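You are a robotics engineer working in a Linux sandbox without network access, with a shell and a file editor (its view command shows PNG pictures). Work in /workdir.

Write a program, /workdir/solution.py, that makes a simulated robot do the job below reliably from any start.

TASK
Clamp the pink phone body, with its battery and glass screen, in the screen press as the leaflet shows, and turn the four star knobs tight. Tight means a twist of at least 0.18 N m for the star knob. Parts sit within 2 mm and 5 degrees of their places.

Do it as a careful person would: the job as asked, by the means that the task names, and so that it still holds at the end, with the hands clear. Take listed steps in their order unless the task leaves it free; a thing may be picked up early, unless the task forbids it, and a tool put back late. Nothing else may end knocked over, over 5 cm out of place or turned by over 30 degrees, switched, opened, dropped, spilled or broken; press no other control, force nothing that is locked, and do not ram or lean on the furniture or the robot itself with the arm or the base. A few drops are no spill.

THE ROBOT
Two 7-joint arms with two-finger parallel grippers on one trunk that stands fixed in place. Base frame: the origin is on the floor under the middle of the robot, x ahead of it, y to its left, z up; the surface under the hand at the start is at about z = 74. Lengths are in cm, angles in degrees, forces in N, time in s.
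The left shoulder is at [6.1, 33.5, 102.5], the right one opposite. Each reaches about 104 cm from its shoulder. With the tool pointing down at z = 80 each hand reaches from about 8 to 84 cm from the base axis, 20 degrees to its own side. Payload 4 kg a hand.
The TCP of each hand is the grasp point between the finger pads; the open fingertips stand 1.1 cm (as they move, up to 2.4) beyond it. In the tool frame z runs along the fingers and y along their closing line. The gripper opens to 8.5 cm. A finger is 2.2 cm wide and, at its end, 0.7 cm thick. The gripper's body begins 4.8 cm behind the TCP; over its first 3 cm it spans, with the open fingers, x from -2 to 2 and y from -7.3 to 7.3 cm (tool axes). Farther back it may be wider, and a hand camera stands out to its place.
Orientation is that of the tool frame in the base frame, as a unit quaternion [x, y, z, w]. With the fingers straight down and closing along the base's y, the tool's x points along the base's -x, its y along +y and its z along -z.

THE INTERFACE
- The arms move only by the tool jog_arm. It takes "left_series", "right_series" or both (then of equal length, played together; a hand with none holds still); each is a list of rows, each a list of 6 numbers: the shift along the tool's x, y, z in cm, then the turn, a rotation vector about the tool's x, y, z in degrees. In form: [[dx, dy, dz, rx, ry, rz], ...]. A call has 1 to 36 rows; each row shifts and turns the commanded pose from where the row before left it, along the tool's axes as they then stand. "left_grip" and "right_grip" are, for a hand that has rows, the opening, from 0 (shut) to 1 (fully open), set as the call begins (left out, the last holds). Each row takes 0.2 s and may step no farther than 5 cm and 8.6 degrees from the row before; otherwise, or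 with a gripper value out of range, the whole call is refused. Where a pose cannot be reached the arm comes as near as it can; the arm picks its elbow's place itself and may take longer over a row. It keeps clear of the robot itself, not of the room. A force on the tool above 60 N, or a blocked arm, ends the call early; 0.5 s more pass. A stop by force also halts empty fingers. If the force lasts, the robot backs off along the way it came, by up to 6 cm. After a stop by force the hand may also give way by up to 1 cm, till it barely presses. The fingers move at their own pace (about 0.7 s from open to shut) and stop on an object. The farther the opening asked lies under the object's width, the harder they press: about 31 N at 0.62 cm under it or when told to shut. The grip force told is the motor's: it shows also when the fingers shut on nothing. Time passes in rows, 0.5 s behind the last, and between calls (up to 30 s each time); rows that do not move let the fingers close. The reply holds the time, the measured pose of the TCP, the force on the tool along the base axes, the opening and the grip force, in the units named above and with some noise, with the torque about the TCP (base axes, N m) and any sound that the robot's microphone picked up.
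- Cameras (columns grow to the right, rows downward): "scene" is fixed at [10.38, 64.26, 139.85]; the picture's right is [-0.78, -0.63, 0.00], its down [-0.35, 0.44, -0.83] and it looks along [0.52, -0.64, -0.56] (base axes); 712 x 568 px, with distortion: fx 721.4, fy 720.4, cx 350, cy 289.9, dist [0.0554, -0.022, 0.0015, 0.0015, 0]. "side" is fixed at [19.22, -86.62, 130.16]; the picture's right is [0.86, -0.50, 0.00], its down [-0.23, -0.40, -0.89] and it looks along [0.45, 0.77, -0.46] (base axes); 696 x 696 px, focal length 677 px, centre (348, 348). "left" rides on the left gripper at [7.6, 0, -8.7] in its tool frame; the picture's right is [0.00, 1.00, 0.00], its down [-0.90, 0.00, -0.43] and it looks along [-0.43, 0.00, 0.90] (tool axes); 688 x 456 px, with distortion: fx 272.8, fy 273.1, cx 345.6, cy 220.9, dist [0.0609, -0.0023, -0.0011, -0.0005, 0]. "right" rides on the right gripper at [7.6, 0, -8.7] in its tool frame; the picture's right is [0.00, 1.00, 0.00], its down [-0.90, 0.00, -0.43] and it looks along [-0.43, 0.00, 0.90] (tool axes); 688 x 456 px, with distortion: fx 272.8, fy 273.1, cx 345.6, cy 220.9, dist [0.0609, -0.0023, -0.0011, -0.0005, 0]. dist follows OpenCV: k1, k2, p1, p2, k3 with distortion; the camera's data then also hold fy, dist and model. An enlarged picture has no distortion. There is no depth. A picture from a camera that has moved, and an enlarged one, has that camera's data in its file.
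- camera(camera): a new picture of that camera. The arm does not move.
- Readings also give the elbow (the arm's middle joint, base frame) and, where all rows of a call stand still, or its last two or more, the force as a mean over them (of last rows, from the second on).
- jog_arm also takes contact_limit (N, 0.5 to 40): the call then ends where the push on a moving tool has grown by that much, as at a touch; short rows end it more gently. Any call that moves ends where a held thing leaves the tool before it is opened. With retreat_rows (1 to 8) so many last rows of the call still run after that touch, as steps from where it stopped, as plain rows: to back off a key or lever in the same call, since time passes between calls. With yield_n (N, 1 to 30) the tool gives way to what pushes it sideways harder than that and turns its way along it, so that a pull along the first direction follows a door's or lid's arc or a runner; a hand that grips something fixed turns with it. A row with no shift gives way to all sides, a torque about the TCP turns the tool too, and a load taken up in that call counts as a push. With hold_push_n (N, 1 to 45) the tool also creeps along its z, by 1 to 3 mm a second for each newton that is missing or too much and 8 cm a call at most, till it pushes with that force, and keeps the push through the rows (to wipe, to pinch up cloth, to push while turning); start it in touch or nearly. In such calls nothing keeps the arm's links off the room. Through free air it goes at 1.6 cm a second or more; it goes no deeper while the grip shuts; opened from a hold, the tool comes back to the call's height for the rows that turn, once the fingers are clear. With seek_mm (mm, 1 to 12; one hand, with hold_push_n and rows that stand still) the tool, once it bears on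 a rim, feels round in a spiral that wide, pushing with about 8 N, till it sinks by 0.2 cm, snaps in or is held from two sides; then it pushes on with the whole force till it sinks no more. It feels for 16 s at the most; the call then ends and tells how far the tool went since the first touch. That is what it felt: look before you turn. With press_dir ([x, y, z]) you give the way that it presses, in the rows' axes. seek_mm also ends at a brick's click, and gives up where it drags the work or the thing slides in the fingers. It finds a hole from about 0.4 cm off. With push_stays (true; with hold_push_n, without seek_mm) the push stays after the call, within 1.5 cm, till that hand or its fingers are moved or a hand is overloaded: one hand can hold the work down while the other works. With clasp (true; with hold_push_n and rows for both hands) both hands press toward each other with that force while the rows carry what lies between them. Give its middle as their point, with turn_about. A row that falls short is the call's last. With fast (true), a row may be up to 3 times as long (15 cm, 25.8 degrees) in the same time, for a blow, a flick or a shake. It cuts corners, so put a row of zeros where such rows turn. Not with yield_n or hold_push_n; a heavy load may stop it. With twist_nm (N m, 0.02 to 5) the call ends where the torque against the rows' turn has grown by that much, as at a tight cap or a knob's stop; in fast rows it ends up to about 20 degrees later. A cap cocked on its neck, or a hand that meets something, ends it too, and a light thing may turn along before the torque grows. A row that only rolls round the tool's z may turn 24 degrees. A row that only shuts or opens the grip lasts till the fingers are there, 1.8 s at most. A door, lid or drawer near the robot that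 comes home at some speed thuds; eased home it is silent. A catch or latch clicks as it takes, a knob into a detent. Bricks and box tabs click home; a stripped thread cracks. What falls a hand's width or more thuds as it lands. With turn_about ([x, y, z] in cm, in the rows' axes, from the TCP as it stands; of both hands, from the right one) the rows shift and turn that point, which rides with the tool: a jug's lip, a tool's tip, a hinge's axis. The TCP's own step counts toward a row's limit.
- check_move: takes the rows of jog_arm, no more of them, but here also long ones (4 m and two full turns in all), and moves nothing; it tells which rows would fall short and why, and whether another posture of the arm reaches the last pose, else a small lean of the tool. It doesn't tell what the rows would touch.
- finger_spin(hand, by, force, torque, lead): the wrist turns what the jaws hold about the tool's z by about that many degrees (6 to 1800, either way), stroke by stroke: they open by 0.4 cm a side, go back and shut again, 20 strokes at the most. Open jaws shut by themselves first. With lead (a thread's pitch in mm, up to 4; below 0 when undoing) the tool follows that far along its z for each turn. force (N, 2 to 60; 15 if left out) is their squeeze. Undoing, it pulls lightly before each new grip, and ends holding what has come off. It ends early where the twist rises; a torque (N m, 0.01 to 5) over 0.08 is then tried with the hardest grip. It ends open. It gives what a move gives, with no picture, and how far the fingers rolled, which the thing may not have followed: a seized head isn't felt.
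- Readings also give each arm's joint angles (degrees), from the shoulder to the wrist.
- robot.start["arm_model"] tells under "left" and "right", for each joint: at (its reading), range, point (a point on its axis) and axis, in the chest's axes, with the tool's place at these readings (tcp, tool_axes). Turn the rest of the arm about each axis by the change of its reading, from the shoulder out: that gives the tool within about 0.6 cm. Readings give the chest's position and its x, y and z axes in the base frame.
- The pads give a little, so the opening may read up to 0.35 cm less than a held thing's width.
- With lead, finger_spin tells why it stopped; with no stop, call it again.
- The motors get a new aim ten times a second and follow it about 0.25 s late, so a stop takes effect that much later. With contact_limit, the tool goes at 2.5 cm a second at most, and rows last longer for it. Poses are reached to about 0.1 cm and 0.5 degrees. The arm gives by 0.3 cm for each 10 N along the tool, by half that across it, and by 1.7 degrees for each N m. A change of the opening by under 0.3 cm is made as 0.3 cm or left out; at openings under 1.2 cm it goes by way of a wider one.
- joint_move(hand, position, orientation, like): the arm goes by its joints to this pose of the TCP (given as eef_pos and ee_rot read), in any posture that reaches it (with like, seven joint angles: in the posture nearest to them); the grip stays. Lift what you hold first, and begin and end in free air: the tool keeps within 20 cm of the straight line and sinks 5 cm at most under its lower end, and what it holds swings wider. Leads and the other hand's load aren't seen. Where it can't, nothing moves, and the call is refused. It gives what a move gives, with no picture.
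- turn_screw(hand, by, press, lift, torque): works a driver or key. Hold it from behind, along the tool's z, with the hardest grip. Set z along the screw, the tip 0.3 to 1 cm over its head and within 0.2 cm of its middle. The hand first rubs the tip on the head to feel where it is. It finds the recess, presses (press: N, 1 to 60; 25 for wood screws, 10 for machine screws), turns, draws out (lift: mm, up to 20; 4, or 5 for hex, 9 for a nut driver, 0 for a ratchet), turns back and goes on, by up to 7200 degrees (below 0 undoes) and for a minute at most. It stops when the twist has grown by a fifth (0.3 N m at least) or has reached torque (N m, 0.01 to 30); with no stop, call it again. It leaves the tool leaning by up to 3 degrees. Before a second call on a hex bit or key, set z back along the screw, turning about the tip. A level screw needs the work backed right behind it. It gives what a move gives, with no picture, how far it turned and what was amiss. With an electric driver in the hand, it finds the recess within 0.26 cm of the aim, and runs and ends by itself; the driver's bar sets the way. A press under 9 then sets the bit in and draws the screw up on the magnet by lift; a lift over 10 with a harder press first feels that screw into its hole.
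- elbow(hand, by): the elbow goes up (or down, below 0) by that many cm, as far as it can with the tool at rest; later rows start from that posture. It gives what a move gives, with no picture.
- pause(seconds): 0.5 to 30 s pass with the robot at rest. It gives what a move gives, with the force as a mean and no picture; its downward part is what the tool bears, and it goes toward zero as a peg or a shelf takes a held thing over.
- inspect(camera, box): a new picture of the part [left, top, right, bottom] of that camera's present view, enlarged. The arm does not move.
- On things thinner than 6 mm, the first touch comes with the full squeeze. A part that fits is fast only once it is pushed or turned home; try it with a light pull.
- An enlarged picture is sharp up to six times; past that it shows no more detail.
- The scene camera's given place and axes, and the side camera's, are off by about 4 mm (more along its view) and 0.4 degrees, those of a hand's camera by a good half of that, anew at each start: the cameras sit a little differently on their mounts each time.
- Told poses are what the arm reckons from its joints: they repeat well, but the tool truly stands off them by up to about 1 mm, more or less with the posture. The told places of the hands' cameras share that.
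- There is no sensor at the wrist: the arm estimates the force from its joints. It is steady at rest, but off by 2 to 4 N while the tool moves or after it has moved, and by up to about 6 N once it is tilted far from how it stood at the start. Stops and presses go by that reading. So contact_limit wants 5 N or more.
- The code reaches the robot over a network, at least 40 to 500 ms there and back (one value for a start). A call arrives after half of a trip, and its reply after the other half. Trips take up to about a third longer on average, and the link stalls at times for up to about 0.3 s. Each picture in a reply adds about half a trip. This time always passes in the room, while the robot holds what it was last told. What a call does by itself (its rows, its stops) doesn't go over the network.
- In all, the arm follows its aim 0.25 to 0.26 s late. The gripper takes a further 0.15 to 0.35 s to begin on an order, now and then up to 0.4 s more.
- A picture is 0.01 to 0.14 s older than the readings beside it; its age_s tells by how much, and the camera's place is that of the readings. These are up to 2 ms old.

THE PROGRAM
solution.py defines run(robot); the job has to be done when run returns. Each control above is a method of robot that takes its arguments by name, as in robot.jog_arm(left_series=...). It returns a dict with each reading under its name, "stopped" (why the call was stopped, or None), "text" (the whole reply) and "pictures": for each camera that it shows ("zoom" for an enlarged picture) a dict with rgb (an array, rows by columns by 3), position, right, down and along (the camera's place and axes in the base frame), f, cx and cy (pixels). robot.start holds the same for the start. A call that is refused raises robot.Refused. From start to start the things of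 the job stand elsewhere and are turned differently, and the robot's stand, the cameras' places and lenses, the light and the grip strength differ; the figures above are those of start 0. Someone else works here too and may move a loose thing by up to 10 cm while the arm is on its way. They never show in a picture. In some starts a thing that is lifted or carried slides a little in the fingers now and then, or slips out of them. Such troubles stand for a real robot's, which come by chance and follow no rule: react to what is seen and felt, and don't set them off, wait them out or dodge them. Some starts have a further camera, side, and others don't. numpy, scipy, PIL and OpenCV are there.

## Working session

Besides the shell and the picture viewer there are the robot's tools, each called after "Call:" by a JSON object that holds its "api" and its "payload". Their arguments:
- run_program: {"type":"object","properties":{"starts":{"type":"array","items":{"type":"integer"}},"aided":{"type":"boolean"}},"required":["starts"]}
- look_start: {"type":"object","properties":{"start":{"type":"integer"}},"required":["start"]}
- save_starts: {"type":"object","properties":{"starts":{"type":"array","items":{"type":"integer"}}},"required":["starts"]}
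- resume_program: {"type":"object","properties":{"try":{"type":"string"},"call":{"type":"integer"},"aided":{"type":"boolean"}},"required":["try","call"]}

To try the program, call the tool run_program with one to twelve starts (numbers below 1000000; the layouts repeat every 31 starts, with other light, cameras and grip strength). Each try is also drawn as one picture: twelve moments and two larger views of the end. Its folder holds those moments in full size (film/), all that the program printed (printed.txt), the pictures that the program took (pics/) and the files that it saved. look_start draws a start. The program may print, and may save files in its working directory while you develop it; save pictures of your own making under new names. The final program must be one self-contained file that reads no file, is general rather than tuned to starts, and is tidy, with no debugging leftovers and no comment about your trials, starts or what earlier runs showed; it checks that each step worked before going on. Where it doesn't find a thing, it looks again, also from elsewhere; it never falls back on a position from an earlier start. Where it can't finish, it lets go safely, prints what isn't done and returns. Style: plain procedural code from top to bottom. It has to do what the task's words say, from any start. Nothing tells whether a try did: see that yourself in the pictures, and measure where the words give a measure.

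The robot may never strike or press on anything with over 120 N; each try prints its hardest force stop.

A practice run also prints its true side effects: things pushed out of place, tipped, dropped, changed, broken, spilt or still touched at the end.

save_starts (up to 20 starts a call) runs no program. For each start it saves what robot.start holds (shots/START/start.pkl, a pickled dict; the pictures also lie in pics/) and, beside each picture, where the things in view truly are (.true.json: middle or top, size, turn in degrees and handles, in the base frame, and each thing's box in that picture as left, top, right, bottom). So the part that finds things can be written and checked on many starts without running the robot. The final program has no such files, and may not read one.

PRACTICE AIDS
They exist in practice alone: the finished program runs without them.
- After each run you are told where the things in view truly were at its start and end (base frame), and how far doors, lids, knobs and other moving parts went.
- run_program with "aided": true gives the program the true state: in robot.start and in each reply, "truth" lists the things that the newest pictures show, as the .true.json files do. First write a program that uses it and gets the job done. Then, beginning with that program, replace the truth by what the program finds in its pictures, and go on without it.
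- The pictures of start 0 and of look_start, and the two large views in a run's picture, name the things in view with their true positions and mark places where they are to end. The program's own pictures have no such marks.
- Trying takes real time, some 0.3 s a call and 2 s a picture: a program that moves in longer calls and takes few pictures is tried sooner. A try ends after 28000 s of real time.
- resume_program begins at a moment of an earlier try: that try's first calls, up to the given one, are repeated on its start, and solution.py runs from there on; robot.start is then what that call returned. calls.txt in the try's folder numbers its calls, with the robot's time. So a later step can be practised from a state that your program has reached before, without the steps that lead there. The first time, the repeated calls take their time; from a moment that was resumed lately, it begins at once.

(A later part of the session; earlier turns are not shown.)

```bash
cd /workdir; dev/lg 021_start15 100 330 170 | grep -v "press \|hover\|entered\|pushed\|held" | cut -c1-170; dev/lg 021_start15 440 530 150
```

```text
[110] <jog_arm> stopped in row 9 force
[115] PLACED guide [-0.03 -0.01 -0.01 -0.06 0.07 0.45] 0.94 0.93 1.0
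[115] PLAN guide left [-0.3 0 -3.33 0 0 0.] 4.0 [70.74 9.08 73.89] 0 ['seat']
[117] <jog_arm> left hand out of reach, approached as far as the arm can: row 14 (row 14: joint 1 at its end (1 is at the shoulder); short by 0.6 cm and 0.0 degrees)
[117] DETOUR [-2.16 -3.11 -1.2 -0.1 -0.35 -2.39]
[118] <jog_arm> left hand out of reach, approached as far as the arm can: row 1 (row 1: joint 1 at its end (1 is at the shoulder); short by 2.3 cm and 0.0 degrees)
[118] REFUSED
[119] <jog_arm> left hand out of reach, approached as far as the arm can: row 1 (row 1: joint 1 at its end (1 is at the shoulder); short by 2.9 cm and 1.0 degrees)
[120] <jog_arm> left hand out of reach, approached as far as the arm can: row 1 (row 1: joint 1 at its end (1 is at the shoulder); short by 2.2 cm and 2.0 degrees)
[121] sight guide [70.42 9.11 73.89] [0.32 -0.05 0 0 0 0.03] 0.96 0.95 18.27 1.0
[122] <jog_arm> left hand out of reach, approached as far as the arm can: row 4 (row 4: joint 1 at its end (1 is at the shoulder); short by 0.7 cm and 0.0 degrees)
[123] <jog_arm> left hand out of reach, approached as far as the arm can: row 2 (row 2: joint 1 at its end (1 is at the shoulder); short by 0.5 cm and 1.0 degrees)
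[124] <jog_arm> left hand out of reach, approached as far as the arm can: row 2 (row 2: joint 1 at its end (1 is at the shoulder); short by 0.5 cm and 1.0 degrees)
[125] <jog_arm> left hand out of reach, approached as far as the arm can: row 3 (row 3: joint 1 at its end (1 is at the shoulder); short by 0.4 cm and 1.0 degrees)
[125] BLOCKED [-1.08 -3.17 -7.02 -0.93 0.43 -3.74] [0.3 0 -1.2]
[125] MISSED guide
[126] <jog_arm> left hand out of reach, approached as far as the arm can: row 1 (row 1: joint 1 at its end (1 is at the shoulder); short by 1.1 cm and 1.0 degrees)
[126] AGAIN guide
[138] not there guide [70.4 9.09 75.25]
[141] sight guide [70.39 9.03 73.89] [-0.03 0.01 0 0 0 -0.05] 0.93 0.91 21.08 1.0
[141] PLAN guide right [-0.3 0 -3.33 0 0 0.] 4.0 [72.49 -21.57 73.92] 0 ['seat']
[144] sight guide [72.55 -21.6 73.93] [-0.06 -0.03 0 0 0 -0.17] 0.95 0.91 18.27 1.0
[150] gripped 2.6 24.9 [0.02 0.08 -0.04 0.15 0.05 -0.1]
[162] <jog_arm> stopped in row 9 force
[167] PLACED guide [0.01 0.02 -0.02 0.11 -0.63 0.38] 0.9 0.86 1.0
[167] PLAN guide left [0 0.17 -3.42 -3.93 -3.93 -89.94] 4.0 [70.39 9.03 73.89] 0 ['seat']
[169] <jog_arm> left hand out of reach, approached as far as the arm can: row 15 (row 15: joint 1 at its end (1 is at the shoulder); short by 2.0 cm and 3.0 degrees)
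[169] DETOUR [1.45 -1.01 -0.8 0.11 0.13 2.93]
[170] <jog_arm> left hand out of reach, approached as far as the arm can: row 1 (row 1: joint 1 at its end (1 is at the shoulder); short by 2.3 cm and 0.0 degrees)
[170] REFUSED
[171] <jog_arm> left hand out of reach, approached as far as the arm can: row 1 (row 1: joint 1 at its end (1 is at the shoulder); short by 2.5 cm and 1.0 degrees)
[172] <jog_arm> left hand out of reach, approached as far as the arm can: row 1 (row 1: joint 1 at its end (1 is at the shoulder); short by 2.7 cm and 2.0 degrees)
[173] sight guide [70.29 9.08 73.89] [0.1 -0.05 0 0.01 0 0.35] 0.94 0.91 23.01 1.0
[174] <jog_arm> left hand out of reach, approached as far as the arm can: row 4 (row 4: joint 1 at its end (1 is at the shoulder); short by 0.5 cm and 0.0 degrees)
[175] <jog_arm> left hand out of reach, approached as far as the arm can: row 3 (row 3: joint 1 at its end (1 is at the shoulder); short by 0.5 cm and 0.0 degrees)
[176] <jog_arm> left hand out of reach, approached as far as the arm can: row 2 (row 2: joint 1 at its end (1 is at the shoulder); short by 0.3 cm and 0.0 degrees)
[177] <jog_arm> left hand out of reach, approached as far as the arm can: row 5 (row 5: joint 1 at its end (1 is at the shoulder); short by 0.4 cm and 0.0 degrees)
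[177] BLOCKED [0.91 -0.22 -5.13 -0.45 -0.37 0.63] [0.7 -0.5 -0.3]
[177] MISSED guide
[178] <jog_arm> left hand out of reach, approached as far as the arm can: row 1 (row 1: joint 1 at its end (1 is at the shoulder); short by 0.8 cm and 0.0 degrees)
[178] AGAIN guide
[190] not there guide [70.41 9.11 75.3]
[193] sight guide [70.39 9.04 73.89] [0.02 0.02 0 0 -0.01 0.09] 0.94 0.92 21.08 1.0
[193] PLAN guide left [-0.43 0 -3.42 -7.85 0 -179.83] 4.0 [70.39 9.04 73.89] 0 ['seat']
[194] <jog_arm> left hand out of reach, approached as far as the arm can: row 21 (row 21: joint 1 at its end (1 is at the shoulder); short by 0.5 cm and 4.0 degrees)
[194] DETOUR [0.48 0.38 -1.81 1.73 -1.88 -17.71]
[195] <jog_arm> left hand out of reach, approached as far as the arm can: row 1 (row 1: joint 1 at its end (1 is at the shoulder); short by 2.3 cm and 0.0 degrees)
[195] REFUSED
[196] <jog_arm> left hand out of reach, approached as far as the arm can: row 1 (row 1: joint 1 at its end (1 is at the shoulder); short by 1.2 cm and 5.0 degrees)
[197] <jog_arm> left hand out of reach, approached as far as the arm can: row 1 (row 1: joint 1 at its end (1 is at the shoulder); short by 0.9 cm and 5.0 degrees)
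[198] sight guide [70.3 8.94 73.89] [0.1 0.1 0 0 0.01 0.59] 0.95 0.93 18.27 1.0
[199] <jog_arm> left hand out of reach, approached as far as the arm can: row 4 (row 4: joint 1 at its end (1 is at the shoulder); short by 0.5 cm and 2.0 degrees)
[200] <jog_arm> left hand out of reach, approached as far as the arm can: row 2 (row 2: joint 1 at its end (1 is at the shoulder); short by 0.3 cm and 1.0 degrees)
[201] <jog_arm> left hand out of reach, approached as far as the arm can: row 2 (row 2: joint 1 at its end (1 is at the shoulder); short by 0.3 cm and 1.0 degrees)
[202] <jog_arm> left hand out of reach, approached as far as the arm can: row 4 (row 4: joint 1 at its end (1 is at the shoulder); short by 0.3 cm and 1.0 degrees)
[202] BLOCKED [-0.5 0.93 -6.61 1.67 -1.61 -11.77] [0.1 -1. 0.3]
[202] MISSED guide
[203] <jog_arm> left hand out of reach, approached as far as the arm can: row 1 (row 1: joint 1 at its end (1 is at the shoulder); short by 0.6 cm and 5.0 degrees)
[203] AGAIN guide
[215] not there guide [70.42 9.12 75.39]
[218] sight guide [70.4 9.05 73.89] [-0.01 0 0 0 0 0.06] 0.94 0.92 21.08 1.0
[218] PLAN guide left [-0.3 0 -3.33 0 0 0.] 4.0 [70.4 9.05 73.89] 0 ['seat']
[219] <jog_arm> left hand out of reach, approached as far as the arm can: row 6 (row 6: joint 1 at its end (1 is at the shoulder); short by 1.3 cm and 3.0 degrees)
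[219] DETOUR [-1.3 -0.64 -3.85 -2. 5.44 5.74]
[220] <jog_arm> left hand out of reach, approached as far as the arm can: row 1 (row 1: joint 1 at its end (1 is at the shoulder); short by 2.3 cm and 1.0 degrees)
[220] REFUSED
[221] <jog_arm> left hand out of reach, approached as far as the arm can: row 1 (row 1: joint 1 at its end (1 is at the shoulder); short by 2.4 cm and 8.0 degrees)
[222] <jog_arm> left hand out of reach, approached as far as the arm can: row 1 (row 1: joint 1 at its end (1 is at the shoulder); short by 2.4 cm and 4.0 degrees)
[223] sight guide [70.36 9.06 73.89] [0.03 -0.01 0 -0.01 0 0.35] 0.96 0.94 18.27 1.0
[224] <jog_arm> left hand out of reach, approached as far as the arm can: row 4 (row 4: joint 1 at its end (1 is at the shoulder); short by 0.6 cm and 1.0 degrees)
[225] <jog_arm> left hand out of reach, approached as far as the arm can: row 2 (row 2: joint 1 at its end (1 is at the shoulder); short by 0.5 cm and 0.0 degrees)
[226] <jog_arm> left hand out of reach, approached as far as the arm can: row 2 (row 2: joint 1 at its end (1 is at the shoulder); short by 0.4 cm and 0.0 degrees)
[227] <jog_arm> left hand out of reach, approached as far as the arm can: row 3 (row 3: joint 1 at its end (1 is at the shoulder); short by 0.4 cm and 0.0 degrees)
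[227] BLOCKED [-0.57 -1.32 -9.06 -2.1 4.63 3.23] [1.4 0.3 -0.4]
[227] MISSED guide
[228] <jog_arm> left hand out of reach, approached as far as the arm can: row 1 (row 1: joint 1 at its end (1 is at the shoulder); short by 1.0 cm and 2.0 degrees)
[228] AGAIN guide
[240] not there guide [70.46 9.08 75.25]
[243] sight guide [70.41 9.03 73.89] [-0.01 0.02 0 0 0 0.51] 0.94 0.92 21.08 1.0
[243] PLAN guide left [0 0.17 -3.42 -3.93 -3.93 -89.94] 4.0 [70.41 9.03 73.89] 0 ['seat']
[244] <jog_arm> left hand out of reach, approached as far as the arm can: row 17 (row 17: joint 1 at its end (1 is at the shoulder); short by 0.9 cm and 6.0 degrees)
[244] DETOUR [0.24 -0.63 -1.94 -2.75 -0.24 13.66]
[245] <jog_arm> left hand out of reach, approached as far as the arm can: row 1 (row 1: joint 1 at its end (1 is at the shoulder); short by 2.3 cm and 0.0 degrees)
[245] REFUSED
[246] <jog_arm> left hand out of reach, approached as far as the arm can: row 1 (row 1: joint 1 at its end (1 is at the shoulder); short by 1.8 cm and 6.0 degrees)
[247] <jog_arm> left hand out of reach, approached as far as the arm can: row 1 (row 1: joint 1 at its end (1 is at the shoulder); short by 1.5 cm and 6.0 degrees)
[248] sight guide [70.3 9.06 73.89] [0.11 -0.03 0 0.01 0 0.3] 0.95 0.94 18.27 1.0
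[249] <jog_arm> left hand out of reach, approached as far as the arm can: row 4 (row 4: joint 1 at its end (1 is at the shoulder); short by 0.4 cm and 1.0 degrees)
[250] <jog_arm> left hand out of reach, approached as far as the arm can: row 3 (row 3: joint 1 at its end (1 is at the shoulder); short by 0.5 cm and 0.0 degrees)
[251] <jog_arm> left hand out of reach, approached as far as the arm can: row 3 (row 3: joint 1 at its end (1 is at the shoulder); short by 0.5 cm and 0.0 degrees)
[252] <jog_arm> left hand out of reach, approached as far as the arm can: row 5 (row 5: joint 1 at its end (1 is at the shoulder); short by 0.4 cm and 0.0 degrees)
[252] BLOCKED [0.42 0.03 -5.78 -2.02 -0.43 5.41] [0.9 0.5 -0.9]
[252] MISSED guide
[253] <jog_arm> left hand out of reach, approached as far as the arm can: row 1 (row 1: joint 1 at its end (1 is at the shoulder); short by 0.9 cm and 5.0 degrees)
[253] AGAIN guide
[265] not there guide [70.5 9.17 74.73]
[268] sight guide [70.39 9.04 73.89] [0.01 0.03 0 0 0 0.19] 0.94 0.93 21.08 1.0
[268] PLAN guide left [-0.79 0 -3.39 0 20 0.] 4.0 [70.39 9.04 73.89] 0 ['seat']
[270] sight guide [70.4 9.03 73.89] [-0.01 0.02 0 0 0 0.38] 0.96 0.94 18.27 0.99
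[276] gripped 2.6 30.3 [0.01 0.01 0.05 0.24 0.06 0.05]
[288] <jog_arm> stopped in row 9 force
[293] PLACED guide [0.04 -0.03 0 -0.23 0.04 0.] 0.89 0.86 0.98
[293] PLAN body left [0 0 -2.03 0 0 -180.] 7.2 [47.34 37.48 74.9] 0 ['seat']
[295] sight body [47.52 37.67 74.94] [0.14 0.21 0.04 0.01 0.08 -0.01] 0.9 0.85 62.57 0.96
[301] gripped 5.8 30.1 [0.05 -0.01 -0.05 -0.22 0.13 0.09]
[311] SLIPPED body [60.61 9.95 79.37]
[315] PLACED body [0 0.02 0.07 0.35 -0.05 0.5] 0.83 0.6 0.96
[315] PLAN battery left [0 0 -2.41 0 0 -180.] 5.4 [46.05 28.52 74.89] 0 ['seat']
[317] sight battery [46.03 28.79 74.89] [-0.06 0.26 0 0 0 -0.01] 0.83 0.77 46.09 0.7
[323] gripped 4.0 30.2 [0.03 -0.06 -0.05 -0.11 0.12 -0.21]
[441] held bar [0.03 0 -0.06 -0.01 -0.59 0.] 0.92 0.63 1.0 1.8
[442] press [0.01 0 0.01 0.01 0.09 -0.04] 0.76 0.68 122.88
[446] hover [-0.01 -0.01 1.86 0.05 0.08 0.15] [-0.3 -0.7 0.6]
[447] entered [0.02 -0.01 1.21 0.05 -0.03 0.15] 1.7 [-0.6 -0.6 0.7]
[448] held bar [-0.01 0 -0.02 0.01 0.16 0.] 0.92 0.64 1.0 1.8
[450] pushed 7 [-0.01 0.01 0.06 -0.06 0.13 0.15] [-0.5 -0.1 1.8]
[451] held bar [-0.01 0 0 0.01 0.06 -0.] 0.86 0.49 1.0 1.8
[454] press [-0.01 0 0.01 -0.02 0.07 -0.] 0.68 0.63 163.5
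[455] PLACED bar [-0.04 0.04 0.09 0.19 -0.82 0.06] 0.89 0.56 1.0
[455] PLAN bar right [0.45 0 -2.92 31.26 0 -177.27] 3.2 [83.43 -22.86 73.93] 0 ['seat']
[457] sight bar [83.44 -22.88 73.93] [-0.01 -0.02 0 0 0 -0.02] 0.95 0.77 31.97 1.0
[463] gripped 1.8 25.9 [0.02 0 -0.05 0.31 0 -0.36]
[465] held bar [0.03 0.01 0.02 0 -0.06 0.36] 0.77 0.59 1.0 1.8
[467] held bar [-0.06 0 -0.04 -0.03 -0.1 0.07] 0.84 0.63 1.0 1.8
[468] press [0 0.01 0 0.03 -0.21 0.01] 0.82 0.75 75.09
[472] hover [0.04 -0.03 1.81 0.19 0 0.19] [0.8 -0.3 1.4]
[473] entered [0.04 0 1.21 0.19 0 0.19] 1.7 [0.2 -0.5 1.5]
[474] held bar [0.03 0 -0.07 -0.01 -0.43 -0.08] 0.88 0.7 1.0 1.8
[475] <jog_arm> stopped in row 11 force
[475] pushed 7 [0.03 0.02 0.09 -0.3 -0.3 0.15] [-0.3 0.1 3.3]
[476] held bar [0.03 0 -0.04 0 -0.4 -0.03] 0.89 0.55 1.0 1.8
[478] pushed 14 [0.07 -0.01 0 -0.18 0.11 0.14] [0.2 1.1 4.1]
[479] held bar [0.02 0 -0.02 0 -0.36 -0.08] 0.89 0.54 1.0 1.8
[482] press [0.02 -0.02 0 0.01 -0.12 0.01] 0.72 0.71 111.47
[483] PLACED bar [0.05 0.02 0.17 -0.02 -1.34 0.02] 0.93 0.59 1.0
[483] PRESSING bar
[487] tamped 6 -0.24
[489] <jog_arm> stopped in row 3 held thing left the tool
[489] DETOUR [0.01 -0.01 0 -0.12 -0.09 0.08]
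[494] <jog_arm> stopped in row 9 force
[494] tamped 6 0.21
[498] <jog_arm> stopped in row 5 force
[498] tamped 6 0.82
[501] press [-0.02 -0.02 0 0.09 -0.13 -0.] 0.73 0.72 117.22
[502] PLACED bar [0.01 0.05 0.01 0.04 0.04 1.52] 0.25 0.17 0.8
[515] not there bar [60.37 13.25 79.45]
[521] not there bar [60.58 6.63 79.32]
```

```bash
cd /workdir; f(){ dev/lg $1 $2 $3 150 | grep -v "hover" | cut -c1-135; echo; }; f 021_start0 325 350; f 021_start17 122 150; f 021_start17 223 250; f 021_start17 286 305; f 021_start14 70 90; f 021_start16 452 470; head -3 runs/021_start15/calls.txt; sed -n '116,119p' runs/021_start15/calls.txt | cut -c1-300; python - <<'E'
import pickle
s=pickle.load(open('/workdir/shots/15/start.pkl','rb'))
print(s['arm_model']['left'] if not isinstance(s['arm_model']['left'],dict) else s['arm_model']['left'])
E
```

```text
[325] PLACED bar [0.05 -0.05 0.07 -0.05 -0.5 -0.06] 0.88 0.66 1.0
[325] PLAN bar right [-0.37 0.45 -2.91 33.87 -15.79 126.41] 6.82 [85.51 -37.29 73.92] 0 ['spot']
[327] sight bar [85.49 -37.25 73.93] [0.04 0.02 0.01 -0.01 0.01 0.01] 0.87 0.64 47.43 1.0
[333] gripped 0.84 0.0 [-0.54 0.12 -0.56 -0.35 -0.3 -0.06]
[334] MISSED bar
[335] AGAIN bar
[347] fallen bar [85.97 -37.25 73.99] 1 99 0.91 0.71 0.57 [0 0 0 1.8 -0.2 0.]
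[347] PLAN bar right [-0.53 0.25 -2.91 40.27 -8.93 150.31] 4.41 [85.97 -37.25 73.91] 0 ['spot']
[349] sight bar [85.94 -37.26 73.93] [0 0.03 0.01 0 0.01 -0.05] 0.82 0.59 47.43 1.0

[122] press [0.01 -0.01 0 0.05 -0.08 0.05] 0.84 0.8 151.53
[123] PLACED guide [0.01 -0.02 0 0.07 -0.11 -0.59] 0.91 0.86 1.0
[123] PLAN guide right [-0.3 0 -3.33 0 0 0.] 4.0 [53.87 -4.96 74.1] 0 ['seat']
[125] sight guide [53.66 -4.89 73.96] [0.21 -0.07 -0.14 0 0 1.16] 0.94 0.93 23.01 1.0
[131] gripped 1.68 0.2 [-0.04 -0.02 -0.03 0 0.11 -0.16]
[132] MISSED guide
[133] AGAIN guide
[145] fallen guide [46.59 -5.03 74.] 0 -179 0.93 0.91 0.92 [0 0 0 -0.1 0.5 0.3]
[145] PLAN guide left [-0.3 0 -3.33 0 0 -180.] 4.0 [42.7 -12.31 74.1] 0 ['seat']
[148] sight guide [42.57 -12.33 74.1] [0.07 -0.11 0 0.01 0.01 -0.17] 0.93 0.9 19.62 1.0

[223] PLACED body [-0.02 0.01 -0.02 0.49 0 0.01] 0.78 0.45 0.94
[223] PLAN battery left [0 0 -2.41 0 0 -180.] 5.4 [49.77 3.08 75.1] 0 ['seat']
[225] sight battery [49.73 3.1 75.09] [-0.03 0.04 -0.01 0 -0.02 -0.08] 0.9 0.84 46.09 0.71
[231] gripped 3.16 0.4 [0.03 0.1 -0.36 -0.02 0.11 0.03]
[232] MISSED battery
[233] AGAIN battery
[245] fallen battery [49.77 3.06 75.05] 1 24 0.8 0.87 0.64 [0 1.4 -0.5 34.7 0.1 0.]
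[245] PLAN battery right [0 0 -2.41 0 0 -180.] 5.4 [49.77 3.06 75.11] 0 ['seat']
[248] sight battery [49.6 3.15 74.95] [-0.12 0.15 -0.15 0 0 0.] 0.89 0.82 46.09 0.71

[288] sight glass [68.32 23.72 75.07] [-0.14 -0.1 -0.03 0 -0.02 -0.21] 0.67 0.63 44.95 0.88
[288] AGAIN glass
[300] fallen glass [68.39 23.77 75.06] 1 -176 0.76 0.83 0.7 [0 0 0 0.9 0.3 -0.]
[300] PLAN glass left [-0.03 0 -1.98 0 0 0.] 7.2 [68.39 23.77 75.11] 0 ['seat']
[302] sight glass [68.35 23.73 75.07] [0.05 0.04 -0.03 0 0.02 -0.12] 0.69 0.63 44.95 0.87

[71] sight guide [48.15 -27.92 74.] [-0.01 0.03 0 0 0 -0.29] 0.96 0.94 18.27 1.0
[71] PLAN guide right [0 0.3 -3.33 0 0 90.] 4.0 [73.01 -15.63 74.] 0 ['seat']
[73] sight guide [73.91 -15.18 74.] [-0.44 0.91 0 0 0 -8.] 0.0 0.04 19.77 0.0
[73] AGAIN guide
[85] fallen guide [74.78 -22.12 74.01] 0 -91 0.95 0.93 0.94 [0 0 -0.1 -0.9 0.2 -0.5]
[85] PLAN guide right [0 0.3 -3.33 0 0 90.] 4.0 [74.78 -22.12 74.] 0 ['seat']
[87] sight guide [74.73 -22.11 74.] [-0.01 -0.05 0 -0.01 0 -0.1] 0.95 0.92 19.62 1.0

[453] press [0.09 -0.04 0 -0.06 0.06 0.07] 0.74 0.65 103.57
[454] PLACED knob [0.03 -0.03 0.46 0.44 -0.47 56.57] 0.86 0.74 1.0
[454] NOPLAN knob
[466] fallen knob [79.34 -10.29 74.09] 1 5 0.85 0.82 0.71 [0 0 0.1 0.2 -0.8 -59.6]
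[466] PLAN knob right [0.32 0 -3.12 15.69 0 -179.32] 4.2 [79.34 -10.29 73.95] 0 ['seat']
[468] sight knob [79.34 -10.33 73.96] [-0.01 -0.04 0 0 0 -0.04] 0.89 0.83 21.88 1.0

1 0.2 s camera
2 0.8 s camera
3 1.2 s camera
116 194.5 s jog_arm
117 199.7 s jog_arm
118 200.8 s jog_arm
119 202.2 s jog_arm
{'at': [139.26, -48.37, 83.94, 93.05, 48.07, 92.45, 124.38], 'range': [[-175.0, 175.0], [-126.0, 126.0], [-175.0, 175.0], [2.0, 145.0], [-175.0, 175.0], [-117.0, 117.0], [-175.0, 175.0]], 'point': [[6.0, 33.0, -12.84], [6.35, 32.59, 0.0], [18.68, 42.37, 13.98], [30.23, 52.41, 28.43], [41.64, 35.01, 29.81], [47.61, 26.27, 30.27], [47.61, 26.25, 13.52]], 'axis': [[0.0, 0.0, -1.0], [0.6526, -0.7577, 0.0], [0.5663, 0.4878, 0.6643], [0.5694, 0.3511, -0.7433], [0.5648, -0.8241, 0.0434], [0.8248, 0.5654, 0.0001], [0.0004, -0.0005, -1.0]], 'slides': [False, False, False, False, False, False, False], 'tcp': [47.61, 26.24, -0.68], 'tool_axes': [[-1.0, -0.0009, -0.0004], [-0.0009, 1.0, -0.0005], [0.0004, -0.0005, -1.0]]}
```

```bash
cd /workdir; python dev/l3.py 021_start15:509 021_start15:515 021_start15:132 021_start15:138 2>&1 | tail -14; ls runs/021_start15/loc_0[15]*
```

```text
021_start15:509 bar  -> None 8
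     [60.5 13.3 79. ] 14 0.60 0.38 [ 16. 107.  13.] [0.37 0.66 0.37]
     [60.6  6.9 78.9] 39 0.41 0.22 [ 14. 103.   8.] [0.41 0.43 0.17]
021_start15:515 bar  -> None 7
     [60.4 13.3 79. ] 15 0.66 0.36 [16. 95. 14.] [0.43 0.75 0.33]
     [60.5 12.9 79.2] 41 0.43 0.11 [ 16. 107.  13.] [0.27 0.5  0.07]
021_start15:132 guide  -> None 10
     [70.4  9.1 74.1] 1 0.45 0.38 [32. 15. 10.] [0.37 0.63 0.46]
     [63.2 15.7 75.1] 7 0.38 0.40 [16.  1.  0.] [0.38 0.35 0.  ]
021_start15:138 guide  -> None 12
     [70.5  9.1 73.6] 2 0.55 0.44 [33. 15. 10.] [0.57 0.57 0.41]
     [71.6  9.2 75.3] 89 0.48 0.40 [28. 15.  0.] [0.54 0.38 0.12]
runs/021_start15/loc_0132.pkl
runs/021_start15/loc_0138.pkl
runs/021_start15/loc_0184.pkl
runs/021_start15/loc_0190.pkl
runs/021_start15/loc_0509.pkl
runs/021_start15/loc_0515.pkl
runs/021_start15/loc_0521.pkl
runs/021_start15/loc_0572.pkl
runs/021_start15/loc_0578.pkl
runs/021_start15/loc_0584.pkl
runs/021_start15/loc_0590.pkl
runs/021_start15/loc_0596.pkl
```

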